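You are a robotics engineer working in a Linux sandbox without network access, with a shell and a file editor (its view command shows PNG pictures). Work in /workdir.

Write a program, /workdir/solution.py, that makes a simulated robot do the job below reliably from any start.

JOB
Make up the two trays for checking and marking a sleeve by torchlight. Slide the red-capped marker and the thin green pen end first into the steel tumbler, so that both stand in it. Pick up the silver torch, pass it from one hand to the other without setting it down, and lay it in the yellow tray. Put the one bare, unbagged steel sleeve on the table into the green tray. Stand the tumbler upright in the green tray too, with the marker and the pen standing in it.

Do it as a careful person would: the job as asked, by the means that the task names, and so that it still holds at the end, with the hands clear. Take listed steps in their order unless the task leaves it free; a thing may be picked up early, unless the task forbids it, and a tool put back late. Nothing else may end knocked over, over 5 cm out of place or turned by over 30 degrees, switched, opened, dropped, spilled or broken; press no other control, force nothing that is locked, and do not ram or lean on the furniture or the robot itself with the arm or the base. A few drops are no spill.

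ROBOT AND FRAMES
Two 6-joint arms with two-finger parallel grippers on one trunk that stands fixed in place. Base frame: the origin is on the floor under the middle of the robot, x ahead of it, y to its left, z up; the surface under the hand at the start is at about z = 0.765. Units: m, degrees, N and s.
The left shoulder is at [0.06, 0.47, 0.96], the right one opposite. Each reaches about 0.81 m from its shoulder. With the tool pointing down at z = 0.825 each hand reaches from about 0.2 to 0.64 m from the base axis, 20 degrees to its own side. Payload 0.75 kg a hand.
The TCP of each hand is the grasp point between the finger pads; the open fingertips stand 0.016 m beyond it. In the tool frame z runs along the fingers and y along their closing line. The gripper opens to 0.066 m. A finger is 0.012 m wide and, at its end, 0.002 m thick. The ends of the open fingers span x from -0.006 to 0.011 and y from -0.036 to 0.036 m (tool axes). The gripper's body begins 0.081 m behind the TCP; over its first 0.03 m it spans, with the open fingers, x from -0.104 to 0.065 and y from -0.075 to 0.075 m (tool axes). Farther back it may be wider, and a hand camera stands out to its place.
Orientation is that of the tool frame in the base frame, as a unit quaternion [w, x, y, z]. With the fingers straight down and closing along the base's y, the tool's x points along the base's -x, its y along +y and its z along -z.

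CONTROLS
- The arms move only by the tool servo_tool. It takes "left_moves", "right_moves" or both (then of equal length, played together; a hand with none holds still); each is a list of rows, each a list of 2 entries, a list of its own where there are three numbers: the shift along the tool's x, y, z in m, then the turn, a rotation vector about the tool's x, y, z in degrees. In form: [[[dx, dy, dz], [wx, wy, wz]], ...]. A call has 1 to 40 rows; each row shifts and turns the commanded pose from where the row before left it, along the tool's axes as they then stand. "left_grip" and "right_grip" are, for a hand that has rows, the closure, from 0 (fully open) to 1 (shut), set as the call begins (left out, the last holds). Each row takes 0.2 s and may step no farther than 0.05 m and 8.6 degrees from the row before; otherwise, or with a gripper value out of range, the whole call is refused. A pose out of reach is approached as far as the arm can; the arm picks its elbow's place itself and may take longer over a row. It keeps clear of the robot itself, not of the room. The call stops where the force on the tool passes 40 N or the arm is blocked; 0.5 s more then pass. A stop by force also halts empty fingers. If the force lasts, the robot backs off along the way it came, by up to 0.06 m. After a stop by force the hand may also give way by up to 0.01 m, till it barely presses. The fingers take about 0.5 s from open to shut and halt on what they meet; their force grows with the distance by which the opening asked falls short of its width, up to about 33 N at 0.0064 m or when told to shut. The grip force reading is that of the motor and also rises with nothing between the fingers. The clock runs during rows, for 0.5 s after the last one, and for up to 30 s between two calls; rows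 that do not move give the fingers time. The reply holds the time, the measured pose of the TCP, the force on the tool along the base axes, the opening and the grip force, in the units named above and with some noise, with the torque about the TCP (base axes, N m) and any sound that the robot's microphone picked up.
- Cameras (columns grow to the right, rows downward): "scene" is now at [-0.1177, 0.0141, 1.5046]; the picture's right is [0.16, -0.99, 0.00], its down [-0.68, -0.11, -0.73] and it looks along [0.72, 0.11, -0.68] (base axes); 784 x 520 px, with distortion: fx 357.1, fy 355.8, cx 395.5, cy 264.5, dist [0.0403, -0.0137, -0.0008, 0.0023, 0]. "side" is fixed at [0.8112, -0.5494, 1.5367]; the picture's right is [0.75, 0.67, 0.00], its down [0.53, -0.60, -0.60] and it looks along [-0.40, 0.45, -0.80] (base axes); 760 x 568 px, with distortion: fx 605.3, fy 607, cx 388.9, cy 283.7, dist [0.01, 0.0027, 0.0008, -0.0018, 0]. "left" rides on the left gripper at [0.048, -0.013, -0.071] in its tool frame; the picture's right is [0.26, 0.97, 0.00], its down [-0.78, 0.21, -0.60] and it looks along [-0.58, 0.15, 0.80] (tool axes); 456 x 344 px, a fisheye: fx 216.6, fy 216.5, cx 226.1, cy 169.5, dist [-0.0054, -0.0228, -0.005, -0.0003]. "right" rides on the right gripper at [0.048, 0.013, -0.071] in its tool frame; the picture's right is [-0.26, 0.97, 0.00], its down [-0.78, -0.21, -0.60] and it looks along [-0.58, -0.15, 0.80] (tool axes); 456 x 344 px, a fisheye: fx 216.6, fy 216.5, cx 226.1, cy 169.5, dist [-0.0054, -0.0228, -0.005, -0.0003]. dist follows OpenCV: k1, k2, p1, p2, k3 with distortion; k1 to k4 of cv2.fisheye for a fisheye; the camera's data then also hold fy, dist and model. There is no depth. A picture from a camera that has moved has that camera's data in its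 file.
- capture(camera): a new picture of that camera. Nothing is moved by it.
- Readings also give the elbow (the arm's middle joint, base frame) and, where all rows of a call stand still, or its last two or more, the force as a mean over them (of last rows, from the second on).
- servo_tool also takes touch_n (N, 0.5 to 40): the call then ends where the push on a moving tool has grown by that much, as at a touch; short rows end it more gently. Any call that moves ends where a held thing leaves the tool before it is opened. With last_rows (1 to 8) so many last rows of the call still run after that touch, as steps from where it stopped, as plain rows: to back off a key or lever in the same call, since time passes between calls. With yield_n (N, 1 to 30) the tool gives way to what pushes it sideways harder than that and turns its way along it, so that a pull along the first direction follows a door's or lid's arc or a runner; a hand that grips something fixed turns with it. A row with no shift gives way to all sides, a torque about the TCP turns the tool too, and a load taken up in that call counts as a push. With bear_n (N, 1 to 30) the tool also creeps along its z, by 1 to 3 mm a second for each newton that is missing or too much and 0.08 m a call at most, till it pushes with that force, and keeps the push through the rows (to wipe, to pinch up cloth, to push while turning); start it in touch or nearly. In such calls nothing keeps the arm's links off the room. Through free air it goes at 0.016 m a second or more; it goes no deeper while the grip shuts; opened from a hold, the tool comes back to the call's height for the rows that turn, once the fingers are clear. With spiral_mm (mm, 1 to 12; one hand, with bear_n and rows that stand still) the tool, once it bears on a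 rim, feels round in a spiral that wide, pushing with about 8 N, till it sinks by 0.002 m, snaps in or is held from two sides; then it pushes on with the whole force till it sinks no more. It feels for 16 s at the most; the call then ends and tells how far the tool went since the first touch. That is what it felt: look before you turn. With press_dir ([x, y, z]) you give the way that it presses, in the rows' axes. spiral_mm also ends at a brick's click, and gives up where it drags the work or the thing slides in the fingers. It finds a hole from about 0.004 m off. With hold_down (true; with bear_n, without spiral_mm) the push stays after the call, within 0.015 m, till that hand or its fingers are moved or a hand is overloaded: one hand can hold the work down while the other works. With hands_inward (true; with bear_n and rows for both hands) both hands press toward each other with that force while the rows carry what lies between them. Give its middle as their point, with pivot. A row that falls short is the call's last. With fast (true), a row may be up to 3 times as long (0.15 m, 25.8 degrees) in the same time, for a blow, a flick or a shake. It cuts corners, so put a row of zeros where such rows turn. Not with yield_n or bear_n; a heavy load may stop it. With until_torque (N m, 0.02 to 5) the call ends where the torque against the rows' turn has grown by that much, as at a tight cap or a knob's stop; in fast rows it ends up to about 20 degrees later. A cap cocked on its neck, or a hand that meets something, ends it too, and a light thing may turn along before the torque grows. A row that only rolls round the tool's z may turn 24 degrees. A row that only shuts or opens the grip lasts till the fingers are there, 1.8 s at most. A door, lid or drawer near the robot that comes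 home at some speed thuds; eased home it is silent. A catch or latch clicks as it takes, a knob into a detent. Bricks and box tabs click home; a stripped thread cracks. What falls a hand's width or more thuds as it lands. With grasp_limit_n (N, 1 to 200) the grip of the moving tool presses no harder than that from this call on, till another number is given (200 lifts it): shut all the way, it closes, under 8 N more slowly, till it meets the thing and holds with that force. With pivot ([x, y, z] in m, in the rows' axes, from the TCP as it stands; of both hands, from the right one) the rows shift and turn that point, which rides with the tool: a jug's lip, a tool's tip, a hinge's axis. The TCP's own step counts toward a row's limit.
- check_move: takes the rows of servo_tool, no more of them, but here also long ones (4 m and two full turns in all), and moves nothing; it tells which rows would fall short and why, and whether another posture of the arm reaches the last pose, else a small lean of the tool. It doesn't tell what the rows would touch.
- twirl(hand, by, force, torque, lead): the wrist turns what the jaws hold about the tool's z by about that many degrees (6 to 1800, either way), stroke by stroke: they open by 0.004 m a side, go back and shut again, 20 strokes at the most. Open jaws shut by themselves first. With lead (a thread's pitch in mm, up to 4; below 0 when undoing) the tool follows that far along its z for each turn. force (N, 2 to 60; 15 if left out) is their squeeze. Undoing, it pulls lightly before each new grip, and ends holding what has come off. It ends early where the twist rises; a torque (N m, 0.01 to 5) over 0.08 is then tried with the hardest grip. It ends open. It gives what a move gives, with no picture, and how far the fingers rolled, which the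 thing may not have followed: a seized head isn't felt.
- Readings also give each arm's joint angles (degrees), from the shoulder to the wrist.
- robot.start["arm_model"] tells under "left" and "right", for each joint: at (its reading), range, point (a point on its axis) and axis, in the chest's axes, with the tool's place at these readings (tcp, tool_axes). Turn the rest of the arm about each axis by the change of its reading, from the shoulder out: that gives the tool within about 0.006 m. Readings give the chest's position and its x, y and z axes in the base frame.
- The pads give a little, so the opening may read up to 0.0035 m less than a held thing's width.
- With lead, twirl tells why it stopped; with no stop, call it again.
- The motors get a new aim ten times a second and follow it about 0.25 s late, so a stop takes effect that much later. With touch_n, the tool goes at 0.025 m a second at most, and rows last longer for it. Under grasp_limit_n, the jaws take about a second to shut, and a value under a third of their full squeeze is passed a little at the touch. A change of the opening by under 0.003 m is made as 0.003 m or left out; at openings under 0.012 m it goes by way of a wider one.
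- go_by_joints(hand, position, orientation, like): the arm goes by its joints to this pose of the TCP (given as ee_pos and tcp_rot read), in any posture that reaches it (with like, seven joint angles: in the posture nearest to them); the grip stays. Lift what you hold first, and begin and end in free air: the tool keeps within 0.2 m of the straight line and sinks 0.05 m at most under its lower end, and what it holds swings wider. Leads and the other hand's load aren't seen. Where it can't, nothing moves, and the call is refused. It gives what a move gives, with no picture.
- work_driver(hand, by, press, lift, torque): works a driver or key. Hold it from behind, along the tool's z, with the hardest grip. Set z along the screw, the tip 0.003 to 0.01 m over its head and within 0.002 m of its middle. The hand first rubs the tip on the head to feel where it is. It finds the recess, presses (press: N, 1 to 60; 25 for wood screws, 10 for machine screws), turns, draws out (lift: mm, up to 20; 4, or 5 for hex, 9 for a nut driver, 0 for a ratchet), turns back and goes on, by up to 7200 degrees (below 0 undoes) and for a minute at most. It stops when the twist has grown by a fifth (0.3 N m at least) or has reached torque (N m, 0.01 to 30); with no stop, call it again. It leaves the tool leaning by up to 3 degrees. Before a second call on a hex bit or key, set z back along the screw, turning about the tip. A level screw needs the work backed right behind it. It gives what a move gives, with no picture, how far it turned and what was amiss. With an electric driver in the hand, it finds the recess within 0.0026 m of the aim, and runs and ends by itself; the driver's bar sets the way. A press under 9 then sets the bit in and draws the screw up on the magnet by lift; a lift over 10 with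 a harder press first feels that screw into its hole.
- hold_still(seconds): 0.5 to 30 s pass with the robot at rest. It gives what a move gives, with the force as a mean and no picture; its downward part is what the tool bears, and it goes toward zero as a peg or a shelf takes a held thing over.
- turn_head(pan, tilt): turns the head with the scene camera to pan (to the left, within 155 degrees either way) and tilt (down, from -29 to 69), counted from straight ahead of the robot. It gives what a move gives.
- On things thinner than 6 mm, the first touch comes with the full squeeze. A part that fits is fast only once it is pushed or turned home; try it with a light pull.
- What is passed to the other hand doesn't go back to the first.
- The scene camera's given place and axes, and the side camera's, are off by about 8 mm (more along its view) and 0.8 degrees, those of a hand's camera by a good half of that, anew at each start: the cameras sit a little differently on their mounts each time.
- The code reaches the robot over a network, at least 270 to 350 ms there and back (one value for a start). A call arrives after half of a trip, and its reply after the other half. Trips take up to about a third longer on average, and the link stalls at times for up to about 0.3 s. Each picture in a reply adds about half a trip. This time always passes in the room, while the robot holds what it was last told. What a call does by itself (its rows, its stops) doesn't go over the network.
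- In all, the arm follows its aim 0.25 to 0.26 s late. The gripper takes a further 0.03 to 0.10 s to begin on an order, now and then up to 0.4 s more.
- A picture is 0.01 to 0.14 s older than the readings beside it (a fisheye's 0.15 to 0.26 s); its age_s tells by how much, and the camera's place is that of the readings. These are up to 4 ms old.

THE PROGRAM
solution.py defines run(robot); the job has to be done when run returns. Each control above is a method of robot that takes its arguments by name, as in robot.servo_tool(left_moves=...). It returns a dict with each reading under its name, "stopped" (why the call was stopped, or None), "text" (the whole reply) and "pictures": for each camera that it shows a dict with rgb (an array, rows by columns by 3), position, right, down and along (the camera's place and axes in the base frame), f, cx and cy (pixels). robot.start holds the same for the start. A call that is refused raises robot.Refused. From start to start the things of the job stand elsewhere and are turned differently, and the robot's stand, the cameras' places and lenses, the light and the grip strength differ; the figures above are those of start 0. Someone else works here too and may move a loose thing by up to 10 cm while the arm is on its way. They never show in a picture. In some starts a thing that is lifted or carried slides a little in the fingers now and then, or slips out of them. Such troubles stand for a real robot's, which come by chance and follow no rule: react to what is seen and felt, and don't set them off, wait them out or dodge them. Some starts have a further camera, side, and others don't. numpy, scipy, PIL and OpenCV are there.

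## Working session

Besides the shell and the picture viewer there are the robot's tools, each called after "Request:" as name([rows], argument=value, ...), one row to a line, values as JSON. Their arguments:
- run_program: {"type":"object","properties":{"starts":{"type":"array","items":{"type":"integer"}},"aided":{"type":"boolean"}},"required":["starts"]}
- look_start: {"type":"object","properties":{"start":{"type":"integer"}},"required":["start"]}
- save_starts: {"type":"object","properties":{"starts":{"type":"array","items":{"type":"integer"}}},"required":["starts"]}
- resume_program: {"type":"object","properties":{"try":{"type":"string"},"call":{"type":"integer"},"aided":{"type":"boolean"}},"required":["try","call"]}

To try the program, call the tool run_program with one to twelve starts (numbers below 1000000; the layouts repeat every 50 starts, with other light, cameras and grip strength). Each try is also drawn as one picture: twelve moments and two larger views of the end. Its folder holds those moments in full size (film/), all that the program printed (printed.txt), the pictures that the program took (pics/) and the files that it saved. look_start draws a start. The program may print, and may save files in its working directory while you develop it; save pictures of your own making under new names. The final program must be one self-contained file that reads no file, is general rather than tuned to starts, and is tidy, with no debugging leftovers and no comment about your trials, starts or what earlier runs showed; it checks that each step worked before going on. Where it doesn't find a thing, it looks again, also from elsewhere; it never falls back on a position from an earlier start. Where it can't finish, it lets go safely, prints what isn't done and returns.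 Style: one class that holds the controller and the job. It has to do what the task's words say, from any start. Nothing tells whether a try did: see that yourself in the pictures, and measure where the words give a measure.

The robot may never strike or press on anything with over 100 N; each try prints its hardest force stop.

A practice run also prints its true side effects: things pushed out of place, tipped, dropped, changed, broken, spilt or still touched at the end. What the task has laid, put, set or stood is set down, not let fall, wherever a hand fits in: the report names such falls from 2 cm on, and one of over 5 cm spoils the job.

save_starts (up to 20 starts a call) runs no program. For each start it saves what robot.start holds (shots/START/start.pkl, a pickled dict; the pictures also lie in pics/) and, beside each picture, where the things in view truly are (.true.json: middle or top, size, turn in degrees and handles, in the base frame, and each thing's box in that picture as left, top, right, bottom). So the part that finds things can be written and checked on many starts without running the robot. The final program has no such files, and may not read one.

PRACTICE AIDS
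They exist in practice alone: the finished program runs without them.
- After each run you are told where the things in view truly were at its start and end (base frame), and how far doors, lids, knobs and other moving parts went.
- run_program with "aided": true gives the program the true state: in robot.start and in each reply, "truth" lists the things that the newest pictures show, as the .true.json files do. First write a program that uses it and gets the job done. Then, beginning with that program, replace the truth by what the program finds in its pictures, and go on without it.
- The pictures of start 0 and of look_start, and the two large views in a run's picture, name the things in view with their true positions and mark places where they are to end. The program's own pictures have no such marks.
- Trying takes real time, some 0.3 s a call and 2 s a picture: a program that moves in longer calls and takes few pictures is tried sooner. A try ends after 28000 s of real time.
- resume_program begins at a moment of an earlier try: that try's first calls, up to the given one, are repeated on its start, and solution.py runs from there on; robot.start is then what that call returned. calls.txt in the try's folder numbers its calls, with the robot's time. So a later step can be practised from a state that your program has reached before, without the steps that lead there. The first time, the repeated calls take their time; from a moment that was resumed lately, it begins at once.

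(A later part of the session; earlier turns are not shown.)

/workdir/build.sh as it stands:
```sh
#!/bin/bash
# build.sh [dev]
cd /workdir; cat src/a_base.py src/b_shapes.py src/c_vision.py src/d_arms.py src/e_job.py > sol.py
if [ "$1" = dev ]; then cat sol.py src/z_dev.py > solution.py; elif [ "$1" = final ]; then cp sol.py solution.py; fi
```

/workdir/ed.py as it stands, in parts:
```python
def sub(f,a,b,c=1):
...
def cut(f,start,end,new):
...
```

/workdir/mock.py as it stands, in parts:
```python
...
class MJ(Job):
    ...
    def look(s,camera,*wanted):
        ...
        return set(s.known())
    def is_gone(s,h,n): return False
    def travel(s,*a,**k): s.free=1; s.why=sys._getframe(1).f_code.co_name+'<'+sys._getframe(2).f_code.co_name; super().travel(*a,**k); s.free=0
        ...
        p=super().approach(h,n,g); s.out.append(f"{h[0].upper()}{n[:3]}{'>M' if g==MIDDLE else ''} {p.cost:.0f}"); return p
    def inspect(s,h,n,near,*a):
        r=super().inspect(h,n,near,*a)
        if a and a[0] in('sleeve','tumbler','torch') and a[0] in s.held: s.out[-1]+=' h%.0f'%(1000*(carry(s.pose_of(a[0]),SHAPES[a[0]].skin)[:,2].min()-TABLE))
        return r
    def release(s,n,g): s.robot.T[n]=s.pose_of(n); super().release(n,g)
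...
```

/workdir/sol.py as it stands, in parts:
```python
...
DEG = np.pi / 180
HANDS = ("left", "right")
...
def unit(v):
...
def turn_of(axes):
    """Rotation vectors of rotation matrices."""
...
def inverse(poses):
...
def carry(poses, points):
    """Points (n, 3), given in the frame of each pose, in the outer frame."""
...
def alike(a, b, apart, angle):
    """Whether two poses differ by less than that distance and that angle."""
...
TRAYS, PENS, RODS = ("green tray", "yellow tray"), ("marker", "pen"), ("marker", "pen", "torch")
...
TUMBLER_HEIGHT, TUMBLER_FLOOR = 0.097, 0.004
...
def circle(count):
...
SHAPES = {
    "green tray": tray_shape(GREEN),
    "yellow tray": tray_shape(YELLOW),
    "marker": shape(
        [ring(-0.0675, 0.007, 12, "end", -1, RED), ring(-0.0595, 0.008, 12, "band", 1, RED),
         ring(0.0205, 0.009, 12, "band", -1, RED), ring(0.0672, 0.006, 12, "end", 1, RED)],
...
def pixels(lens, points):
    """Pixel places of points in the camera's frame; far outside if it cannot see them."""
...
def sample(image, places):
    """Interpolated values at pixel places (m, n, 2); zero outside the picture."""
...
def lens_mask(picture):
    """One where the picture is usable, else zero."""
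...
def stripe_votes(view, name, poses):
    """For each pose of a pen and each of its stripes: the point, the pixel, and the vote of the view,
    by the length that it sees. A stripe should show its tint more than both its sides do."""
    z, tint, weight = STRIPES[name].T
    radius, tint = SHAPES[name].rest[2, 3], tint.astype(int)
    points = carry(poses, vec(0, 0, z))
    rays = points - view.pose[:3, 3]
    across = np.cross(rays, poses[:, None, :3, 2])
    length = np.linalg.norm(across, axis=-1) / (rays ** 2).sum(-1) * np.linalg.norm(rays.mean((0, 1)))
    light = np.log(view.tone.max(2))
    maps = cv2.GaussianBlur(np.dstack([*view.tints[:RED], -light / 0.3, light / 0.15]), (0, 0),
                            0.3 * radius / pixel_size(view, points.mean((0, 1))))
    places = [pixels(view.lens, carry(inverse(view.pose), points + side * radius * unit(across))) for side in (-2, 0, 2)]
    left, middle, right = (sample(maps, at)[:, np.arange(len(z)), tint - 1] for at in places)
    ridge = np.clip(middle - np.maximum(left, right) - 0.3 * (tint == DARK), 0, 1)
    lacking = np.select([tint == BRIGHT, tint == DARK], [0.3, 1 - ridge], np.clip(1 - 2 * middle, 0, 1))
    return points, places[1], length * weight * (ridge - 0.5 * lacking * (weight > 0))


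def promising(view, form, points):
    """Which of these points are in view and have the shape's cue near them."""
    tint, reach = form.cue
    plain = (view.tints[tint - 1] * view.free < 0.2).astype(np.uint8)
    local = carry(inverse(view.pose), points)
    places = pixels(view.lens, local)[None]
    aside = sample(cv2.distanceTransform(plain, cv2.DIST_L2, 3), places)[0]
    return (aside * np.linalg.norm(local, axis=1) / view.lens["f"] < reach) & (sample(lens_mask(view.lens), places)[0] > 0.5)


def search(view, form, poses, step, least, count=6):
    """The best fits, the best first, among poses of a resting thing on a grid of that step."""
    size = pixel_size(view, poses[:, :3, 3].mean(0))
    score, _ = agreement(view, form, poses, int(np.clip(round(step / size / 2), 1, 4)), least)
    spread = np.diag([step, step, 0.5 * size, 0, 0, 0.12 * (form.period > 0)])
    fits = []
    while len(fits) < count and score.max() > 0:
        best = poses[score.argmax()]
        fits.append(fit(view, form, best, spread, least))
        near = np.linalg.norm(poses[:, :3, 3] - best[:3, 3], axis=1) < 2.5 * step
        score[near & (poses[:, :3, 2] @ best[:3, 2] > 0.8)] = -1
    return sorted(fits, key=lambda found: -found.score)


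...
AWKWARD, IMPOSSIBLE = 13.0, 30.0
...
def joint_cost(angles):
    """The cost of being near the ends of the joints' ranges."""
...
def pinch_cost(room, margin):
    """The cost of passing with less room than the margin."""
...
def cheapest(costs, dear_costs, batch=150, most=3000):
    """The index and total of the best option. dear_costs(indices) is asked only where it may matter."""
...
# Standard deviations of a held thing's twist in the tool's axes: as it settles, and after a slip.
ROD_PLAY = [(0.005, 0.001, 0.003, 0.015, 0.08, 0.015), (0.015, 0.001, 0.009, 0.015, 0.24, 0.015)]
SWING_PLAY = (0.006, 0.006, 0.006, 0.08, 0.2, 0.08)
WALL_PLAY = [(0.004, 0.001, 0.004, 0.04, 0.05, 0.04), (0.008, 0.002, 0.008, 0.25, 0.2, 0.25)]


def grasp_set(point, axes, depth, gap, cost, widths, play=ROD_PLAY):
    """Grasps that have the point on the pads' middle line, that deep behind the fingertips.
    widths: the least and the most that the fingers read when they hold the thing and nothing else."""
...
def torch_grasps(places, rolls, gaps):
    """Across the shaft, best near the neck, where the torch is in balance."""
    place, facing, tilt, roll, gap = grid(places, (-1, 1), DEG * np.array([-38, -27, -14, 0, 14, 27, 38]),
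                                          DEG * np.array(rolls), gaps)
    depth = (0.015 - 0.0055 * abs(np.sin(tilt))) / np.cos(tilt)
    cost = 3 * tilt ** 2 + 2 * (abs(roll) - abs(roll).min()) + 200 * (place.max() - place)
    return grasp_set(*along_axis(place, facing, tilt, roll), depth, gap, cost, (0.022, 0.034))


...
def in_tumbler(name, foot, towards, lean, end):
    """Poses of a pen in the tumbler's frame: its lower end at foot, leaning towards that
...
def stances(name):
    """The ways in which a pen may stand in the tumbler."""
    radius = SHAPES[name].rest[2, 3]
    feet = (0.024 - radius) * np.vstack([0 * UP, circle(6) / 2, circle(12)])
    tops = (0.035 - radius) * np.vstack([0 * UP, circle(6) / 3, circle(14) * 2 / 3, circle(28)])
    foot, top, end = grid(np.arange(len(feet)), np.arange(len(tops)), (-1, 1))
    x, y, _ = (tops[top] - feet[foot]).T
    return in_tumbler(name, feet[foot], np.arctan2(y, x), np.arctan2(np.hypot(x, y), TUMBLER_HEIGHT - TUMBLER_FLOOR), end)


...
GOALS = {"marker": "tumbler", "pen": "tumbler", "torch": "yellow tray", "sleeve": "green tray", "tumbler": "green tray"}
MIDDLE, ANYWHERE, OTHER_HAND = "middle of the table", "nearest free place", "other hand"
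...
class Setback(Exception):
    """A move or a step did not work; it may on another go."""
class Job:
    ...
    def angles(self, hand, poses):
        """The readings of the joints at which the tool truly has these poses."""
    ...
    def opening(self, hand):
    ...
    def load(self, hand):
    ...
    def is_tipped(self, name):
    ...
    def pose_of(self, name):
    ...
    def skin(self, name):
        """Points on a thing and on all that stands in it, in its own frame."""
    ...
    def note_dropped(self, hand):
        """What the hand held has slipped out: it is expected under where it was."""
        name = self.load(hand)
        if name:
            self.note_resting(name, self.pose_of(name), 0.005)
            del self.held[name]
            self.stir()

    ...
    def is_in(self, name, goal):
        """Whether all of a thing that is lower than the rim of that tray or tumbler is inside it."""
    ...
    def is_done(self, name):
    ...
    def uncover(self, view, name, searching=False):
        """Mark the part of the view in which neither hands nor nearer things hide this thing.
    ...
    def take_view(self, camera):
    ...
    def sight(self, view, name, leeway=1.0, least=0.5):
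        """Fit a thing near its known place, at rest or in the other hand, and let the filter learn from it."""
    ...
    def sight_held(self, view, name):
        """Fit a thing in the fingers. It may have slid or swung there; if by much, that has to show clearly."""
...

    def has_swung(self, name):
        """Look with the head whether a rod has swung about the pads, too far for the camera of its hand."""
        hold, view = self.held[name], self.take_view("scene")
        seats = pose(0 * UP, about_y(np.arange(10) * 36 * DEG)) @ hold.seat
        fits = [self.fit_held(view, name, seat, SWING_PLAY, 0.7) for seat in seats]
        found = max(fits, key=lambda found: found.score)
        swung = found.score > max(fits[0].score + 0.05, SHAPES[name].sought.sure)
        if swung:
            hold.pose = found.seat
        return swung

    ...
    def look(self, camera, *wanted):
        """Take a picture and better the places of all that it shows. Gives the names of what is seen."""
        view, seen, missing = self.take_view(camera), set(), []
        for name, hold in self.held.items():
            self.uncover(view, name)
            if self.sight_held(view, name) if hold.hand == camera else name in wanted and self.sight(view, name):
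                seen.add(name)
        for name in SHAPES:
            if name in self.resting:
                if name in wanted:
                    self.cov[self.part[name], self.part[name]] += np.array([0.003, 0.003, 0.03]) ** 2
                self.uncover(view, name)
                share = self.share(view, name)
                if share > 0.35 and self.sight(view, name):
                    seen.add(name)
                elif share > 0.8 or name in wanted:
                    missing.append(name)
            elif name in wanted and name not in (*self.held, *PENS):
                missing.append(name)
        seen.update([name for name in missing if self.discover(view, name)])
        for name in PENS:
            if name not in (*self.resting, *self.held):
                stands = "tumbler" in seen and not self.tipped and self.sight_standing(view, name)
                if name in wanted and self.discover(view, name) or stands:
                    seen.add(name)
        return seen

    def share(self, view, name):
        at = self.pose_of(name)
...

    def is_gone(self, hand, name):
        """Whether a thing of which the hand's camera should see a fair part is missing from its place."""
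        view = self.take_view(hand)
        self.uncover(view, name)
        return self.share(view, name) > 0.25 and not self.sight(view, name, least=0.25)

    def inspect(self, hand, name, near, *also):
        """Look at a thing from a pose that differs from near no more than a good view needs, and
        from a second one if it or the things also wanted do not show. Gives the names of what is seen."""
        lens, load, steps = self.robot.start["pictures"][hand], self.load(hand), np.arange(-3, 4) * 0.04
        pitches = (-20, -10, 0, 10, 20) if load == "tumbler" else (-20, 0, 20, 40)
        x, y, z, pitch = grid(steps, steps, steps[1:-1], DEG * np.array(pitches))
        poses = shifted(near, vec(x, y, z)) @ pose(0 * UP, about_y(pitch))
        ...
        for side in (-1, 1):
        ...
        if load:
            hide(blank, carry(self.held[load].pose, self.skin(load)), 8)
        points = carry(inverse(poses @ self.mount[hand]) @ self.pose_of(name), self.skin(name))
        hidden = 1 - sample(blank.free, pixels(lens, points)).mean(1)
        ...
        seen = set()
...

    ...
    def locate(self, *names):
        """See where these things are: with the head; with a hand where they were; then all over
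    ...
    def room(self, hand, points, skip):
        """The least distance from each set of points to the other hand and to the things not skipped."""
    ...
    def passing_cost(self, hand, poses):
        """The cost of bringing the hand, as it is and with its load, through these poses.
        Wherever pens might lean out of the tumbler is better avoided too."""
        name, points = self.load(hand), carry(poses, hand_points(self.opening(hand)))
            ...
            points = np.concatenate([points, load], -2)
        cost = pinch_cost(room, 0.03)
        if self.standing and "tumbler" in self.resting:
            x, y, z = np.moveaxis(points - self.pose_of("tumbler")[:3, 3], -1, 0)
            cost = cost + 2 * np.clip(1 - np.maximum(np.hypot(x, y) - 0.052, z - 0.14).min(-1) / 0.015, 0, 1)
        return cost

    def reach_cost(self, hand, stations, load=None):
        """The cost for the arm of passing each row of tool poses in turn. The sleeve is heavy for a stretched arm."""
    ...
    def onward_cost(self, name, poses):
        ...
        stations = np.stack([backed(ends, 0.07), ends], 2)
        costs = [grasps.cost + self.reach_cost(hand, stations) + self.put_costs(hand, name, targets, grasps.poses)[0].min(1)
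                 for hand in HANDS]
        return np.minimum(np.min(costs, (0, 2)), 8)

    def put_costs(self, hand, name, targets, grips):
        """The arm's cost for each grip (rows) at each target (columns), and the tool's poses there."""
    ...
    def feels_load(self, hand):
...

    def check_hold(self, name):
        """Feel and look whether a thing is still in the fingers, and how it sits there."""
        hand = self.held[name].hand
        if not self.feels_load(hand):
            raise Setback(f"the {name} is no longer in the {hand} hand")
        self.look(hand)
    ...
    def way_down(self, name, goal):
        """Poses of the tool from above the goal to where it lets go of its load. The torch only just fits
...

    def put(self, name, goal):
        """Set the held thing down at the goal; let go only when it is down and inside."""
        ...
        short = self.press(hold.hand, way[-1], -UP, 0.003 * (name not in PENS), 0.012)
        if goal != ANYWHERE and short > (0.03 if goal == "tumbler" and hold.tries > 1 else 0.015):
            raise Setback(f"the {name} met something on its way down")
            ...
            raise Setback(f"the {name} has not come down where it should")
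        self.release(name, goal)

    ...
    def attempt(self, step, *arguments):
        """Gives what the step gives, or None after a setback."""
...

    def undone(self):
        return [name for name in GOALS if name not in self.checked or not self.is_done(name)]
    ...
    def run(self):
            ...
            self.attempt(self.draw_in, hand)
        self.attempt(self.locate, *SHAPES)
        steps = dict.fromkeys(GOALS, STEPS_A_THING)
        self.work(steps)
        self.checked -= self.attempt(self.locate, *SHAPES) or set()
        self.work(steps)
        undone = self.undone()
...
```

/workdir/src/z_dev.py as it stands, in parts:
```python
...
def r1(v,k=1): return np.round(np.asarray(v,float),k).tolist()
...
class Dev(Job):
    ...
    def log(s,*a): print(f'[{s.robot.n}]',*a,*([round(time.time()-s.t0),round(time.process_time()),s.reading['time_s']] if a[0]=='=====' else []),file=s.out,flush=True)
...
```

```bash
cd /workdir; cat > p7.py <<'E'
from ed import *
cut('J','    def is_gone(self, hand, name):','    def inspect(','''    def last_look(self, name, goal):
        """See once more how a thing sits in the fingers. Gives whether its goal is in place or out of sight."""
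        view = self.take_view(self.held[name].hand)
        self.uncover(view, name)
        if not self.sight_held(view, name):
            raise Setback(f"the {name} is not seen in the fingers")
        self.uncover(view, goal)
        return self.share(view, goal) < 0.25 or self.sight(view, goal, least=0.25)

''')
cut('J','        hand = self.held[name].hand\n        way = self.way_down(name, goal)\n        for looks_left','    def put(','''        hold, way = self.held[name], self.way_down(name, goal)
        for looks_left in (2, 1, 0):
            expected = self.pose_of(goal)
            seen = self.inspect(hold.hand, goal, way[0], name)
            if not {name, goal} <= seen or self.is_tipped(goal):
                raise Setback(f"the {hold.hand} hand does not see the {name} and the {goal} as it expects")
            way, found, seat = self.way_down(name, goal), self.pose_of(goal), hold.pose
            if np.linalg.norm((found - expected)[:3, 3]) < 0.03 or not looks_left:
                self.travel(hold.hand, way[0])
                if self.last_look(name, goal) and alike(seat, hold.pose, 0.012, 10 * DEG):
                    break
        return self.pose_of(goal) @ inverse(found) @ way @ seat @ inverse(hold.pose)

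''')
sub('J','''        Wherever pens might lean out of the tumbler is better avoided too."""''','''        Wherever pens might lean out of the tumbler, or the torch might swing, is better kept clear too."""''')
sub('J','''        cost = pinch_cost(room, 0.03)
''','''        cost = pinch_cost(room, 0.03)
        if name == "torch":
            cost = cost + 0.25 * pinch_cost(self.room(hand, carry(poses, TORCH_SWING), [name]), 0.02)
''')
sub('D','''SWING_PLAY = (0.006''','''SWING_PLAY = (0.006''')
sub('D','''(0.015, 0.001, 0.009, 0.015, 0.24, 0.015)]''','''(0.02, 0.001, 0.01, 0.015, 0.24, 0.015)]''')
sub('D','''(0.008, 0.002, 0.008, 0.25, 0.2, 0.25)]
''','''(0.008, 0.002, 0.008, 0.25, 0.2, 0.25)]
# Where the torch would pass, in the tool's frame, if it swung down about the pads.
TORCH_SWING = np.vstack([radius * circle(16)[:8, [0, 2, 1]] + (0, aside, 0)
                         for radius in (0.06, 0.085, 0.11) for aside in (-0.02, 0.02)])
''')
sub('D','(0.022, 0.034))','(0.019, 0.034))')
cut('J','        if goal != ANYWHERE and short >','        self.release(name, goal)','''        if goal != ANYWHERE:
            if short > (0.03 if goal == "tumbler" and hold.tries > 1 else 0.015):
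                raise Setback(f"the {name} met something on its way down")
            if not self.feels_load(hold.hand) or goal in SHAPES and not self.is_in(name, goal):
                raise Setback(f"the {name} has not come down where it should")
''')
cut('J','        points = carry(inverse(poses @ self.mount[hand]) @ self.pose_of(name), self.skin(name))','        return seen\n\n    def overlook','''        eyes, at = poses @ self.mount[hand], self.pose_of(name)
        points, bearings = carry(inverse(eyes) @ at, self.skin(name)), unit((eyes - at)[:, :2, 3])
        hidden = 1 - sample(blank.free, pixels(lens, points)).mean(1)
        far = np.maximum(np.linalg.norm(points.mean(1), axis=1) - 0.27, 0)
        arm = joint_cost(self.angles(hand, poses))
        costs = 8 * np.sqrt(x * x + y * y + z * z) + 1.2 * abs(pitch) + 10 * far
        costs += 0.3 * arm + IMPOSSIBLE * (arm > IMPOSSIBLE)
        if load and name in TRAYS:
            costs += 2 * hidden + 10 * np.maximum(hidden - 0.4, 0) + 15 * np.maximum(z, 0)
        else:
            costs += 6 * hidden
        seen = set()
        for _ in range(2):
            best, _ = cheapest(costs, lambda some: self.passing_cost(hand, poses[some]), 40)
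            if best is None or {name, *also} <= seen:
                break
            self.travel(hand, poses[best])
            seen |= self.look(hand, name, *also)
            costs += 4 * (np.linalg.norm((poses - poses[best])[:, :3, 3], axis=1) < 0.09)
            costs += 2 * (bearings @ bearings[best] > 0.85)
''')
sub('J','''        self.checked -= self.attempt(self.locate, *SHAPES) or set()
''','''        self.attempt(self.check_all)
''')
sub('J','''    def undone(self):''','''    def check_all(self):
        lost = self.locate(*SHAPES)
        self.checked = {name for name in GOALS if name not in lost and self.is_done(name)}

    def undone(self):''')
sub('J','''        self.attempt(self.locate, *SHAPES)
        steps''','''        self.attempt(self.check_all)
        steps''')
cut('Z','    def is_gone(','    def has_swung(','''    def last_look(s,name,goal):
        del FITS[:]; r=None; hand=s.held[name].hand; h0=s.held[name].pose
        try:
            r=super().last_look(name,goal); return r
        finally:
            h=s.held[name].pose; s.log('GONE?',goal,not r,round(float(s.share(s.v,goal)),2),[(round(float(f.score),2),round(float(f.strain),1)) for _,_,f in FITS],'seat moved',r1((h-h0)[:3,3]*1000),r1(turn_of(h[:3,:3]@h0[:3,:3].T)/DEG))
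            cv2.imwrite(f'o{s.robot.n:03d}_{hand}.jpg',cv2.resize(s.v.lens['rgb'][...,::-1],None,fx=2,fy=2,interpolation=cv2.INTER_CUBIC))
''')
E
python3 p7.py && ./build.sh dev && awk 'length>120{print FILENAME": "FNR": "length}' src/[a-e]*.py; cat mock.py | head -60
```

```text
src/c_vision.py: 196: 121
src/c_vision.py: 210: 125
src/d_arms.py: 210: 122
src/e_job.py: 629: 124
src/e_job.py: 790: 122
from ev0 import *
import sol
VERB=len(sys.argv)>2
class Refused(Exception): pass
class Mock:
    Refused=Refused
    def __init__(s,st):
        s.start=pickle.load(open(f'shots/{st}/start.pkl','rb')); s.T=start_truth(st); s.r={k:v for k,v in s.start.items() if k!='pictures'}; s.t=0; s.n=0; s.cmd={}; s.min={}
    def turn_head(s,pan,tilt): s.r=dict(s.r); s.r['head pan, tilt']=[pan,tilt]; return s.r
    def servo_tool(s,**k):
        j=s.job; s.r=dict(s.r); s.n+=1
        for h in HANDS:
            if h+'_moves' not in k: continue
            rows=np.array(k[h+'_moves'],float); s.t+=.2*len(rows)+.9
            assert np.linalg.norm(rows[:,0],axis=1).max()<=.05 and np.linalg.norm(rows[:,1],axis=1).max()<=8.6,rows
            if h not in s.cmd: s.cmd[h]=forward(h,joints(h,j.read_pose(h))-(LAG_RISING+LAG_FALLING)/2)
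            P=[]
            for d,w in rows: s.cmd[h]=s.cmd[h]@pose(d,turn(w*DEG)); P.append(s.cmd[h])
            q=joints(h,np.array(P))+j.lag[h]; P=forward(h,q)
            s.min['q']=min(s.min.get('q',(99,)),(round(np.minimum(q-LOWEST,HIGHEST-q).min()/DEG),int(np.minimum(q-LOWEST,HIGHEST-q).min(0).argmin()),j.now))
            if j.known() and j.free:
                n=j.load(h); room=j.hand_room(h,P,j.opening(h),[n])
                if n: room=np.minimum(room,j.room(h,carry(P@j.held[n].pose,j.skin(n)),[n]))
                k0=room.argmin(); room=room.min()
                if room<.012 and VERB: print('   ',round(room*1000),j.now,h[0],j.why,f'{k0}/{len(P)}',n,P[k0][:3,3].round(3).tolist())
                s.min['room']=min(s.min.get('room',(99,)),(round(room*1000),j.now,h[0],j.why,f'{k0}/{len(P)}',bool(n)))
            s.r[h+'_ee_pos']=P[-1][:3,3]; s.r[h+'_tcp_rot']=np.roll(Rotation.from_matrix(P[-1][:3,:3]).as_quat(),1)
            if h+'_grip' in k:
                g=k[h+'_grip']; s.r[h+'_grip_width']=(1-g)*WIDEST if g<1 else np.mean((RIGHTING if j.is_tipped(j.want) else GRASPS[j.want]).widths); s.r[h+'_grasp_force']=25*(g>=1)
        return s.r
class MJ(Job):
    now='';free=0
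    def __init__(s,r): super().__init__(r); r.job=s; s.out=[]; s.looks=0
    def calibrate(s,h): s.mount[h]=inverse(s.read_pose(h))@camera_pose(s.robot.start['pictures'][h])
    def look(s,camera,*wanted):
        s.looks+=1
        if camera=='scene':
            for n in SHAPES:
                if n not in s.known(): s.note_resting(n,s.robot.T[n],.01)
        return set(s.known())
    def is_gone(s,h,n): return False
    def travel(s,*a,**k): s.free=1; s.why=sys._getframe(1).f_code.co_name+'<'+sys._getframe(2).f_code.co_name; super().travel(*a,**k); s.free=0
    def grasp(s,h,n,g): s.want=n; s.now=n; return super().grasp(h,n,g)
    def approach(s,h,n,g):
        p=super().approach(h,n,g); s.out.append(f"{h[0].upper()}{n[:3]}{'>M' if g==MIDDLE else ''} {p.cost:.0f}"); return p
    def inspect(s,h,n,near,*a):
        r=super().inspect(h,n,near,*a)
        if a and a[0] in('sleeve','tumbler','torch') and a[0] in s.held: s.out[-1]+=' h%.0f'%(1000*(carry(s.pose_of(a[0]),SHAPES[a[0]].skin)[:,2].min()-TABLE))
        return r
    def release(s,n,g): s.robot.T[n]=s.pose_of(n); super().release(n,g)
if __name__=='__main__':
  import traceback
  for st in eval(sys.argv[1]):
    r=Mock(st); j=MJ(r); t0=time.time()
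    sol.print=lambda *a: j.out.append(' '.join(map(str,a)))
    try: j.run()
    except Exception: j.out.append(traceback.format_exc()[-500:])
    print(st,' | '.join(j.out).replace('Done: both trays are made up.',''),'q',*r.min['q'],*(r.min['room'][:5] if r.min['room'][0]<10 else ''),flush=True)
```

```bash
cd /workdir; cat > p8.py <<'E'
from ed import *
sub('mock.py','def is_gone(s,h,n): return False','def last_look(s,h,n): return True')
sub('mock.py','''        if a and a[0] in''','''        if a and a[0] in''')
cut('V','    places = [pixels(view.lens, carry(inverse(view.pose), points + side','    left, middle, right','''    rows = [points + side * radius * unit(across) for side in (-2, 0, 2)]
    places = [pixels(view.lens, carry(inverse(view.pose), row)) for row in rows]
''')
cut('V','    return (aside * np.linalg.norm(local, axis=1) / view.lens["f"] < reach)','\n\ndef search','''    near = aside * np.linalg.norm(local, axis=1) / view.lens["f"] < reach
    return near & (sample(lens_mask(view.lens), places)[0] > 0.5)
''')
cut('D','    return in_tumbler(name, feet[foot], np.arctan2(y, x)','\n\nSTANCES','''    lean = np.arctan2(np.hypot(x, y), TUMBLER_HEIGHT - TUMBLER_FLOOR)
    return in_tumbler(name, feet[foot], np.arctan2(y, x), lean, end)
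''')
cut('J','        costs = [grasps.cost + self.reach_cost(hand, stations) + self.put_costs','        return np.minimum(np.min(costs','''        costs = [self.reach_cost(hand, stations) + self.put_costs(hand, name, targets, grasps.poses)[0].min(1)
                 for hand in HANDS]
''')
sub('J','np.minimum(np.min(costs, (0, 2)), 8)','np.minimum(np.min(grasps.cost + costs, (0, 2)), 8)')
cut('J','''        name = self.load(hand)
        return name and self.opening(hand) >= self.held[name]''','\n    def check_hold','''        hold = self.held.get(self.load(hand))
        return hold and self.opening(hand) >= hold.grasps.widths[0] and self.reading[f"{hand}_grasp_force"] > 5
''')
E
python3 p8.py && ./build.sh dev && awk 'length>120{print FILENAME": "FNR": "length}' src/[a-e]*.py; (timeout 500 python3 mock.py "range(0,10)" > m1.txt & timeout 500 python3 mock.py "range(10,20)" > m2.txt; wait); cat m1.txt m2.txt | cut -c1-220
```

```text
0 Rmar 3 | Rpen 4 | Ltor 0 | Rtor 4 h19 | Lsle 4 h59 | Rtum>M 10 | Ltum 1 h55 |  q 6 1 pen
1 Rmar 7 | Rpen 3 | Ltor 0 | Rtor 4 h43 | Lsle 1 h99 | Ltum 2 h59 |  q 9 1 pen
2 Rmar>M 5 | Lmar 2 | Lpen 3 | Ltor 0 | Rtor 5 h140 | Lsle 2 h99 | Ltum 6 h56 |  q 10 1 marker
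3 Rmar 2 | Rpen 3 | Ltor 0 | Rtor 3 h19 | Lsle 4 h59 | Rtum>M 8 | Ltum 1 h56 |  q 7 2 tumbler
4 Rmar 3 | Rpen 5 | Ltor 0 | Rtor 4 h44 | Lsle 1 h99 | Ltum 3 h59 |  q 10 1 pen
5 Rmar 5 | Rpen>M 2 | Lpen 2 | Ltor 0 | Rtor 4 h39 | Lsle 3 h99 | Ltum 9 h59 |  q 8 1 marker
6 Rmar 2 | Rpen 3 | Ltor 0 | Rtor 3 h41 | Lsle 1 h59 | Ltum 1 h56 |  q 8 1 pen
7 Rmar 3 | Rpen 4 | Ltor 1 | Rtor 3 h42 | Lsle 3 h99 | Rtum>M 9 | Ltum 0 h94 |  q 8 2 tumbler
8 Rmar 2 | Rpen 2 | Ltor 0 | Rtor 3 h41 | Lsle 2 h99 | Ltum 3 h59 |  q 7 2 pen
9 Rmar 4 | Rpen 6 | Ltor 0 | Rtor 4 h62 | Lsle 1 h50 | Ltum 2 h59 |  q 7 1 marker
10 Rmar 3 | Rpen 3 | Ltor 0 | Rtor 3 h41 | Lsle 4 h59 | Ltum 2 h59 |  q 10 1 pen
11 Rmar 2 | Lpen 2 | Ltor 0 | Rtor 3 h41 | Lsle 0 h89 | Ltum 3 h59 |  q 7 1 marker
12 Rmar 4 | Rpen 12 | Ltor 0 | Rtor 4 h44 | Lsle 1 h88 | Ltum 5 h57 |  q 7 1 marker
13 Rmar 3 | Rpen 7 | Ltor 0 | Rtor 3 h41 | Lsle 0 h88 | Ltum 1 h59 |  q 1 1 pen
14 Rmar 3 | Rpen 3 | Ltor 0 | Rtor 4 h44 | Lsle 1 h89 | Ltum 5 h59 |  q 6 1 pen
15 Rmar 4 | Lpen 3 | Ltor 0 | Rtor 3 h41 | Lsle 1 h99 | Ltum 5 h57 |  q 7 5 pen
16 Rmar 3 | Rpen 5 | Ltor 0 | Rtor 4 h44 | Lsle 2 h99 | Ltum 5 h57 |  q 7 1 marker
17 Rmar 3 | Rpen 7 | Ltor 0 | Rtor 4 h79 | Lsle 1 h99 | Ltum 3 h59 |  q 2 1 pen
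18 Rmar 3 | Lpen 4 | Ltor 0 | Rtor 3 h41 | Lsle 1 h99 | Ltum 7 h59 |  q 7 1 marker
19 Rmar 2 | Rpen 2 | Ltor 0 | Rtor 4 h59 | Lsle 3 h99 | Ltum 7 h57 |  q 8 1 pen
```

Request:
run_program(starts=[100,101,102,103,104,105,106,107,108,109,110,111], aided=true)

```text
start 100: the program ran to its end; ended at 669 s after 272 calls; force stops 0; side effects: none; picture: runs/024_start100/film.png
truly, at the start (base frame, m): marker pen middle [0.386, -0.253, 0.774], turned 135.0 degrees; tumbler top [0.651, -0.092, 0.769], turned -68.0 degrees; pen middle [0.391, -0.148, 0.77], turned 0.0 degrees; torch middle [0.396, 0.131, 0.787], turned 70.0 degrees; yellow sample tray top [0.565, -0.316, 0.767], turned -79.0 degrees; bare steel sleeve middle [0.411, -0.067, 0.782], turned -111.0 degrees; green bore-ok tray top [0.56, 0.12, 0.767], turned 90.0 degrees; steel tumbler middle [0.651, -0.092, 0.814], turned -68.0 degrees; yellow sample tray middle [0.565, -0.316, 0.782], turned -79.0 degrees; green bore-ok tray middle [0.56, 0.12, 0.782], turned 90.0 degrees; bagged steel sleeve middle [0.713, -0.289, 0.783], turned -172.0 degrees; bagged steel sleeve middle [0.713, -0.365, 0.783], turned 112.0 degrees; bagged steel sleeve middle [0.74, -0.215, 0.783], turned -70.0 degrees; bagged steel sleeve middle [0.703, -0.445, 0.783], turned 34.0 degrees; bagged steel sleeve middle [0.778, -0.326, 0.783], turned -93.0 degrees; bagged steel sleeve middle [0.715, 0.16, 0.785], turned 130.0 degrees
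truly, at the end (base frame, m): marker pen middle [0.557, 0.169, 0.838], turned 168.0 degrees; tumbler top [0.567, 0.162, 0.773], turned 3.0 degrees; pen middle [0.572, 0.15, 0.836], turned 158.0 degrees; torch middle [0.569, -0.329, 0.787], turned -76.0 degrees; yellow sample tray top [0.567, -0.327, 0.767], turned -79.0 degrees; bare steel sleeve middle [0.565, 0.078, 0.786], turned -69.0 degrees; green bore-ok tray top [0.56, 0.12, 0.767], turned 90.0 degrees; steel tumbler middle [0.567, 0.162, 0.818], turned 3.0 degrees; lid middle [0.5, -0.82, 1.013], turned 90.0 degrees; yellow sample tray middle [0.567, -0.327, 0.782], turned -79.0 degrees
Setback: the left hand does not get settled before the tumbler.
Setback: the left hand does not get settled before the tumbler.
Setback: the left hand does not get settled before the tumbler.
Setback: the left hand does not get settled before the tumbler.
Setback: the left hand does not get settled before the tumbler.
Setback: the left hand does not get settled before the tumbler.
Setback: the left hand does not get settled before the tumbler.
Setback: the left hand does not get settled before the tumbler.
Done: both trays are made up.

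start 101: the program ran to its end; ended at 447 s after 174 calls; force stops 0; side effects: none; picture: runs/024_start101/film.png
truly, at the start (base frame, m): marker pen middle [0.42, -0.16, 0.774], turned 90.0 degrees; tumbler top [0.525, 0.048, 0.769], turned 100.0 degrees; pen middle [0.37, -0.201, 0.77], turned -96.0 degrees; torch middle [0.399, 0.194, 0.787], turned -145.0 degrees; yellow sample tray top [0.508, -0.17, 0.767], turned -89.0 degrees; bare steel sleeve middle [0.349, -0.014, 0.782], turned 165.0 degrees; green bore-ok tray top [0.56, 0.22, 0.767], turned 90.0 degrees; steel tumbler middle [0.525, 0.048, 0.814], turned 100.0 degrees; yellow sample tray middle [0.508, -0.17, 0.782], turned -89.0 degrees; green bore-ok tray middle [0.56, 0.22, 0.782], turned 90.0 degrees
truly, at the end (base frame, m): marker pen middle [0.56, 0.193, 0.839], turned -49.0 degrees; tumbler top [0.564, 0.178, 0.773], turned 137.0 degrees; pen middle [0.545, 0.167, 0.842], turned -140.0 degrees; torch middle [0.517, -0.175, 0.787], turned 96.0 degrees; yellow sample tray top [0.512, -0.175, 0.767], turned -88.0 degrees; bare steel sleeve middle [0.562, 0.261, 0.786], turned -177.0 degrees; green bore-ok tray top [0.56, 0.22, 0.767], turned 90.0 degrees; steel tumbler middle [0.564, 0.178, 0.818], turned 137.0 degrees; green water bottle middle [0.5, -0.72, 0.891], turned 90.0 degrees
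Setback: the right hand was stopped in row 10 (right hand): the held thing left the tool; the commanded pose is now the measured one.
Setback: the right hand was stopped in row 8 (right hand): the held thing left the tool; the commanded pose is now the measured one.
Done: both trays are made up.

start 102: the program ran to its end; ended at 402 s after 165 calls; force stops 0; side effects: none; picture: runs/024_start102/film.png
truly, at the start (base frame, m): marker pen middle [0.495, -0.18, 0.774], turned 114.0 degrees; tumbler top [0.615, 0.119, 0.769], turned 83.0 degrees; pen middle [0.367, -0.057, 0.77], turned 105.0 degrees; torch middle [0.449, 0.232, 0.787], turned 155.0 degrees; yellow sample tray top [0.62, -0.15, 0.767], turned 90.0 degrees; bare steel sleeve middle [0.46, 0.036, 0.782], turned 99.0 degrees; green bore-ok tray top [0.61, 0.27, 0.767], turned 90.0 degrees; steel tumbler middle [0.615, 0.119, 0.814], turned 83.0 degrees; green bore-ok tray middle [0.61, 0.27, 0.782], turned 90.0 degrees; yellow sample tray middle [0.62, -0.15, 0.782], turned 90.0 degrees
truly, at the end (base frame, m): marker pen middle [0.621, 0.303, 0.838], turned -71.0 degrees; tumbler top [0.613, 0.31, 0.773], turned 86.0 degrees; pen middle [0.598, 0.309, 0.837], turned 142.0 degrees; torch middle [0.639, -0.16, 0.787], turned 92.0 degrees; yellow sample tray top [0.616, -0.159, 0.767], turned 89.0 degrees; bare steel sleeve middle [0.612, 0.227, 0.786], turned 138.0 degrees; green bore-ok tray top [0.61, 0.27, 0.767], turned 90.0 degrees; steel tumbler middle [0.613, 0.31, 0.818], turned 86.0 degrees; lid middle [0.55, -0.67, 1.013], turned 90.0 degrees; green water bottle middle [0.55, -0.67, 0.891], turned 90.0 degrees
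Done: both trays are made up.

start 103: the program ran to its end; ended at 477 s after 189 calls; force stops 0; side effects: none; picture: runs/024_start103/film.png
truly, at the start (base frame, m): marker pen middle [0.403, -0.273, 0.774], turned -81.0 degrees; tumbler top [0.598, -0.093, 0.769], turned 110.0 degrees; pen middle [0.343, -0.214, 0.77], turned 91.0 degrees; torch middle [0.373, 0.105, 0.787], turned -18.0 degrees; yellow sample tray top [0.525, -0.279, 0.767], turned 103.0 degrees; bare steel sleeve middle [0.38, -0.065, 0.782], turned 65.0 degrees; green bore-ok tray top [0.56, 0.12, 0.767], turned 90.0 degrees; steel tumbler middle [0.598, -0.093, 0.814], turned 110.0 degrees; yellow sample tray middle [0.525, -0.279, 0.782], turned 103.0 degrees; green bore-ok tray middle [0.56, 0.12, 0.782], turned 90.0 degrees; bagged steel sleeve middle [0.713, -0.289, 0.783], turned -172.0 degrees; bagged steel sleeve middle [0.74, -0.215, 0.783], turned -70.0 degrees; bagged steel sleeve middle [0.713, -0.365, 0.783], turned 112.0 degrees; bagged steel sleeve middle [0.715, 0.16, 0.785], turned 130.0 degrees
truly, at the end (base frame, m): marker pen middle [0.556, 0.154, 0.837], turned -127.0 degrees; tumbler top [0.565, 0.16, 0.773], turned -102.0 degrees; pen middle [0.577, 0.149, 0.837], turned -177.0 degrees; torch middle [0.525, -0.288, 0.785], turned 104.0 degrees; yellow sample tray top [0.522, -0.287, 0.767], turned 102.0 degrees; bare steel sleeve middle [0.568, 0.076, 0.786], turned 119.0 degrees; green bore-ok tray top [0.56, 0.12, 0.767], turned 90.0 degrees; steel tumbler middle [0.565, 0.16, 0.818], turned -102.0 degrees; lid middle [0.5, -0.82, 1.013], turned 90.0 degrees; yellow sample tray middle [0.522, -0.287, 0.782], turned 102.0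 degrees
Setback: the right hand was stopped in row 8 (right hand): the held thing left the tool; the commanded pose is now the measured one.
Setback: the right hand closed to 0.015 m on the tumbler.
Done: both trays are made up.

start 104: the program ran to its end; ended at 446 s after 171 calls; force stops 0; side effects: none; picture: runs/024_start104/film.png
truly, at the start (base frame, m): marker pen middle [0.437, -0.162, 0.774], turned -58.0 degrees; tumbler top [0.557, 0.038, 0.769], turned -165.0 degrees; pen middle [0.405, -0.08, 0.77], turned 0.0 degrees; torch middle [0.376, 0.228, 0.787], turned 161.0 degrees; yellow sample tray top [0.57, -0.2, 0.767], turned 90.0 degrees; bare steel sleeve middle [0.377, 0.003, 0.782], turned -15.0 degrees; green bore-ok tray top [0.56, 0.22, 0.767], turned 90.0 degrees; steel tumbler middle [0.557, 0.038, 0.814], turned -165.0 degrees; green bore-ok tray middle [0.56, 0.22, 0.782], turned 90.0 degrees; yellow sample tray middle [0.57, -0.2, 0.782], turned 90.0 degrees
truly, at the end (base frame, m): marker pen middle [0.559, 0.25, 0.838], turned 176.0 degrees; tumbler top [0.547, 0.257, 0.773], turned 117.0 degrees; pen middle [0.559, 0.262, 0.836], turned 174.0 degrees; torch middle [0.571, -0.209, 0.787], turned -89.0 degrees; yellow sample tray top [0.572, -0.207, 0.767], turned 89.0 degrees; bare steel sleeve middle [0.564, 0.178, 0.786], turned 24.0 degrees; green bore-ok tray top [0.56, 0.22, 0.767], turned 90.0 degrees; steel tumbler middle [0.547, 0.257, 0.818], turned 117.0 degrees; green water bottle middle [0.5, -0.72, 0.891], turned 90.0 degrees
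Setback: the left hand was stopped in row 9 (left hand): the held thing left the tool; the commanded pose is now the measured one.
Setback: the torch is not where it was.
Done: both trays are made up.

start 105: the program ran to its end; ended at 558 s after 212 calls; force stops 3, the hardest at 40 N; side effects: none; picture: runs/024_start105/film.png
truly, at the start (base frame, m): marker pen middle [0.414, -0.118, 0.774], turned 84.0 degrees; tumbler top [0.611, 0.057, 0.769], turned -134.0 degrees; pen middle [0.35, -0.251, 0.77], turned -154.0 degrees; torch middle [0.41, 0.198, 0.787], turned -137.0 degrees; yellow sample tray top [0.516, -0.221, 0.767], turned 94.0 degrees; bare steel sleeve middle [0.498, 0.013, 0.782], turned 156.0 degrees; green bore-ok tray top [0.56, 0.22, 0.767], turned 90.0 degrees; steel tumbler middle [0.611, 0.057, 0.814], turned -134.0 degrees; yellow sample tray middle [0.516, -0.221, 0.782], turned 94.0 degrees; green bore-ok tray middle [0.56, 0.22, 0.782], turned 90.0 degrees; bagged steel sleeve middle [0.715, 0.26, 0.785], turned 130.0 degrees; bagged steel sleeve middle [0.713, -0.189, 0.783], turned -172.0 degrees
truly, at the end (base frame, m): marker pen middle [0.565, 0.268, 0.838], turned 49.0 degrees; tumbler top [0.564, 0.257, 0.773], turned -74.0 degrees; pen middle [0.571, 0.247, 0.836], turned 94.0 degrees; torch middle [0.525, -0.231, 0.787], turned 97.0 degrees; yellow sample tray top [0.52, -0.227, 0.767], turned 94.0 degrees; bare steel sleeve middle [0.563, 0.175, 0.786], turned 99.0 degrees; green bore-ok tray top [0.562, 0.219, 0.767], turned 91.0 degrees; steel tumbler middle [0.564, 0.257, 0.818], turned -74.0 degrees; lid middle [0.5, -0.72, 1.013], turned 90.0 degrees; green water bottle middle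 [0.5, -0.72, 0.891], turned 90.0 degrees
Setback: the left hand was stopped in row 5 (left hand): the held thing left the tool; the commanded pose is now the measured one.
Setback: the left hand was stopped in row 6 (left hand): the force on the tool passed its limit at 40 N (the readings are from after the stop); the commanded pose is now the measured one.
Setback: the left hand was stopped in row 17 (left hand): the held thing left the tool; the commanded pose is now the measured one.
Setback: the left hand was stopped in row 3 (left hand): the force on the tool passed its limit at 40 N (the readings are from after the stop); the commanded pose is now the measured one.
Setback: the left hand does not see the tumbler and the green tray as it expects.
Done: both trays are made up.

start 106: the program ran to its end; ended at 406 s after 157 calls; force stops 0; side effects: none; picture: runs/024_start106/film.png
truly, at the start (base frame, m): marker pen middle [0.422, -0.227, 0.774], turned -107.0 degrees; tumbler top [0.458, 0.015, 0.769], turned -36.0 degrees; pen middle [0.344, -0.136, 0.77], turned 75.0 degrees; torch middle [0.38, 0.17, 0.787], turned -66.0 degrees; yellow sample tray top [0.554, -0.175, 0.767], turned 74.0 degrees; bare steel sleeve middle [0.328, 0.028, 0.782], turned 94.0 degrees; green bore-ok tray top [0.559, 0.21, 0.767], turned 93.0 degrees; steel tumbler middle [0.458, 0.015, 0.814], turned -36.0 degrees; yellow sample tray middle [0.554, -0.175, 0.782], turned 74.0 degrees; bagged steel sleeve middle [0.714, -0.189, 0.783], turned -172.0 degrees; bagged steel sleeve middle [0.713, -0.265, 0.783], turned 112.0 degrees; green bore-ok tray middle [0.559, 0.21, 0.782], turned 93.0 degrees; bagged steel sleeve middle [0.703, -0.345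, 0.783], turned 34.0 degrees; bagged steel sleeve middle [0.74, -0.115, 0.783], turned -70.0 degrees
truly, at the end (base frame, m): marker pen middle [0.58, 0.167, 0.84], turned 53.0 degrees; tumbler top [0.562, 0.167, 0.773], turned -11.0 degrees; pen middle [0.551, 0.164, 0.836], turned -151.0 degrees; torch middle [0.547, -0.183, 0.786], turned 71.0 degrees; yellow sample tray top [0.552, -0.184, 0.767], turned 74.0 degrees; bare steel sleeve middle [0.558, 0.251, 0.786], turned 127.0 degrees; green bore-ok tray top [0.559, 0.21, 0.767], turned 93.0 degrees; steel tumbler middle [0.562, 0.167, 0.818], turned -11.0 degrees; green water bottle middle [0.5, -0.72, 0.891], turned 90.0 degrees
Setback: the right hand closed to 0.000 m on the marker.
Done: both trays are made up.

start 107: the program ran to its end; ended at 568 s after 232 calls; force stops 1, the hardest at 40 N; side effects: none; picture: runs/024_start107/film.png
truly, at the start (base frame, m): marker pen middle [0.457, -0.144, 0.774], turned 79.0 degrees; tumbler top [0.614, -0.056, 0.769], turned 175.0 degrees; pen middle [0.345, -0.157, 0.77], turned -131.0 degrees; torch middle [0.452, 0.195, 0.787], turned -98.0 degrees; yellow sample tray top [0.576, -0.209, 0.767], turned -92.0 degrees; bare steel sleeve middle [0.461, -0.01, 0.782], turned 39.0 degrees; green bore-ok tray top [0.56, 0.22, 0.767], turned 90.0 degrees; steel tumbler middle [0.614, -0.056, 0.814], turned 175.0 degrees; green bore-ok tray middle [0.56, 0.22, 0.782], turned 90.0 degrees; yellow sample tray middle [0.576, -0.209, 0.782], turned -92.0 degrees
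truly, at the end (base frame, m): marker pen middle [0.57, 0.269, 0.839], turned -112.0 degrees; tumbler top [0.562, 0.259, 0.773], turned -175.0 degrees; pen middle [0.552, 0.251, 0.836], turned 78.0 degrees; torch middle [0.584, -0.218, 0.787], turned 92.0 degrees; yellow sample tray top [0.578, -0.215, 0.767], turned -92.0 degrees; bare steel sleeve middle [0.565, 0.178, 0.786], turned 66.0 degrees; green bore-ok tray top [0.56, 0.22, 0.767], turned 90.0 degrees; steel tumbler middle [0.562, 0.259, 0.818], turned -175.0 degrees; green water bottle middle [0.5, -0.72, 0.891], turned 90.0 degrees
Setback: the right hand was stopped in row 1 (right hand): the force on the tool passed its limit at 40 N (the readings are from after the stop); the commanded pose is now the measured one.
Done: both trays are made up.

start 108: the program ran to its end; ended at 345 s after 140 calls; force stops 0; side effects: none; picture: runs/024_start108/film.png
truly, at the start (base frame, m): marker pen middle [0.405, -0.249, 0.774], turned -91.0 degrees; tumbler top [0.519, 0.002, 0.769], turned -158.0 degrees; pen middle [0.387, -0.129, 0.77], turned -20.0 degrees; torch middle [0.364, 0.163, 0.787], turned 41.0 degrees; yellow sample tray top [0.521, -0.278, 0.767], turned -75.0 degrees; bare steel sleeve middle [0.364, -0.025, 0.782], turned 159.0 degrees; green bore-ok tray top [0.543, 0.162, 0.767], turned 91.0 degrees; steel tumbler middle [0.519, 0.002, 0.814], turned -158.0 degrees; yellow sample tray middle [0.521, -0.278, 0.782], turned -75.0 degrees; green bore-ok tray middle [0.543, 0.162, 0.782], turned 91.0 degrees
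truly, at the end (base frame, m): marker pen middle [0.561, 0.211, 0.84], turned 33.0 degrees; tumbler top [0.546, 0.203, 0.773], turned -128.0 degrees; pen middle [0.556, 0.196, 0.835], turned 172.0 degrees; torch middle [0.528, -0.289, 0.787], turned 107.0 degrees; yellow sample tray top [0.519, -0.286, 0.767], turned -75.0 degrees; bare steel sleeve middle [0.549, 0.119, 0.786], turned -155.0 degrees; green bore-ok tray top [0.543, 0.162, 0.767], turned 91.0 degrees; steel tumbler middle [0.546, 0.203, 0.818], turned -128.0 degrees; lid middle [0.5, -0.77, 1.013], turned 90.0 degrees; green water bottle middle [0.5, -0.77, 0.891], turned 90.0 degrees; yellow sample tray middle [0.519, -0.286, 0.782], turned -75.0 degrees
Done: both trays are made up.

start 109: the program ran to its end; ended at 588 s after 233 calls; force stops 0; side effects: pen on the floor; picture: runs/024_start109/film.png
truly, at the start (base frame, m): marker pen middle [0.459, -0.125, 0.774], turned -81.0 degrees; tumbler top [0.547, 0.084, 0.769], turned -100.0 degrees; pen middle [0.386, -0.213, 0.77], turned 77.0 degrees; torch middle [0.427, 0.227, 0.787], turned -137.0 degrees; yellow sample tray top [0.601, -0.132, 0.767], turned -176.0 degrees; bare steel sleeve middle [0.415, 0.064, 0.782], turned 125.0 degrees; green bore-ok tray top [0.581, 0.247, 0.767], turned -88.0 degrees; steel tumbler middle [0.547, 0.084, 0.814], turned -100.0 degrees; green bore-ok tray middle [0.581, 0.247, 0.782], turned -88.0 degrees; yellow sample tray middle [0.601, -0.132, 0.782], turned -176.0 degrees; bagged steel sleeve middle [0.765, 0.31, 0.785], turned 130.0 degrees; milky bag middle [0.766, 0.329, 0.767]; milky bag middle [0.769, 0.318, 0.766]
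truly, at the end (base frame, m): marker pen middle [0.584, 0.187, 0.84], turned -88.0 degrees; tumbler top [0.587, 0.204, 0.773], turned -77.0 degrees; pen middle [0.283, 0.056, 0.006], turned 131.0 degrees; torch middle [0.596, -0.132, 0.787], turned 8.0 degrees; yellow sample tray top [0.596, -0.132, 0.767], turned -176.0 degrees; bare steel sleeve middle [0.582, 0.289, 0.786], turned 156.0 degrees; green bore-ok tray top [0.581, 0.247, 0.767], turned -88.0 degrees; steel tumbler middle [0.587, 0.204, 0.818], turned -77.0 degrees; lid middle [0.55, -0.67, 1.013], turned 90.0 degrees; green water bottle middle [0.55, -0.67, 0.891], turned 90.0 degrees
Setback: the right hand does not see the pen and the tumbler as it expects.
Setback: the right hand does not see the pen and the tumbler as it expects.
Not done: the pen is not seen in the tumbler.

start 110: the program ran to its end; ended at 403 s after 158 calls; force stops 0; side effects: none; picture: runs/024_start110/film.png
truly, at the start (base frame, m): marker pen middle [0.457, -0.187, 0.774], turned 71.0 degrees; tumbler top [0.521, 0.046, 0.769], turned 116.0 degrees; pen middle [0.385, -0.195, 0.77], turned -108.0 degrees; torch middle [0.362, 0.167, 0.787], turned -31.0 degrees; yellow sample tray top [0.57, -0.2, 0.767], turned 90.0 degrees; bare steel sleeve middle [0.442, -0.06, 0.782], turned 175.0 degrees; green bore-ok tray top [0.56, 0.22, 0.767], turned 90.0 degrees; steel tumbler middle [0.521, 0.046, 0.814], turned 116.0 degrees; yellow sample tray middle [0.57, -0.2, 0.782], turned 90.0 degrees; green bore-ok tray middle [0.56, 0.22, 0.782], turned 90.0 degrees; bagged steel sleeve middle [0.713, -0.189, 0.783], turned -172.0 degrees; bagged steel sleeve middle [0.713, -0.265, 0.783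], turned 112.0 degrees; bagged steel sleeve middle [0.715, 0.26, 0.785], turned 130.0 degrees; bagged steel sleeve middle [0.74, -0.115, 0.783], turned -70.0 degrees; milky bag middle [0.716, 0.278, 0.767]; milky bag middle [0.719, 0.268, 0.766]
truly, at the end (base frame, m): marker pen middle [0.582, 0.263, 0.84], turned -141.0 degrees; tumbler top [0.566, 0.261, 0.773], turned 146.0 degrees; pen middle [0.574, 0.251, 0.836], turned 167.0 degrees; torch middle [0.579, -0.209, 0.787], turned 93.0 degrees; yellow sample tray top [0.572, -0.205, 0.767], turned 90.0 degrees; bare steel sleeve middle [0.563, 0.176, 0.786], turned -157.0 degrees; green bore-ok tray top [0.56, 0.22, 0.767], turned 90.0 degrees; steel tumbler middle [0.566, 0.261, 0.818], turned 146.0 degrees; green water bottle middle [0.5, -0.72, 0.891], turned 90.0 degrees
Setback: the left hand closed to 0.000 m on the sleeve.
Done: both trays are made up.

start 111: the program ran to its end; ended at 364 s after 142 calls; force stops 0; side effects: none; picture: runs/024_start111/film.png
truly, at the start (base frame, m): marker pen middle [0.401, -0.237, 0.774], turned 95.0 degrees; tumbler top [0.545, 0.038, 0.769], turned -92.0 degrees; pen middle [0.355, -0.105, 0.77], turned 82.0 degrees; torch middle [0.363, 0.225, 0.787], turned -70.0 degrees; yellow sample tray top [0.547, -0.175, 0.767], turned 115.0 degrees; bare steel sleeve middle [0.382, 0.036, 0.782], turned 57.0 degrees; green bore-ok tray top [0.539, 0.238, 0.767], turned 79.0 degrees; steel tumbler middle [0.545, 0.038, 0.814], turned -92.0 degrees; green bore-ok tray middle [0.539, 0.238, 0.782], turned 79.0 degrees; yellow sample tray middle [0.547, -0.175, 0.782], turned 115.0 degrees; bagged steel sleeve middle [0.715, 0.26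, 0.785], turned 130.0 degrees; milky bag middle [0.716, 0.278, 0.767]; milky bag middle [0.719, 0.268, 0.766]
truly, at the end (base frame, m): marker pen middle [0.549, 0.198, 0.838], turned 49.0 degrees; tumbler top [0.536, 0.196, 0.773], turned -72.0 degrees; pen middle [0.523, 0.191, 0.836], turned -132.0 degrees; torch middle [0.57, -0.178, 0.787], turned 117.0 degrees; yellow sample tray top [0.55, -0.184, 0.767], turned 114.0 degrees; bare steel sleeve middle [0.55, 0.279, 0.786], turned 91.0 degrees; green bore-ok tray top [0.539, 0.238, 0.767], turned 79.0 degrees; steel tumbler middle [0.536, 0.196, 0.818], turned -72.0 degrees; green water bottle middle [0.5, -0.72, 0.891], turned 90.0 degrees
Done: both trays are made up.
```

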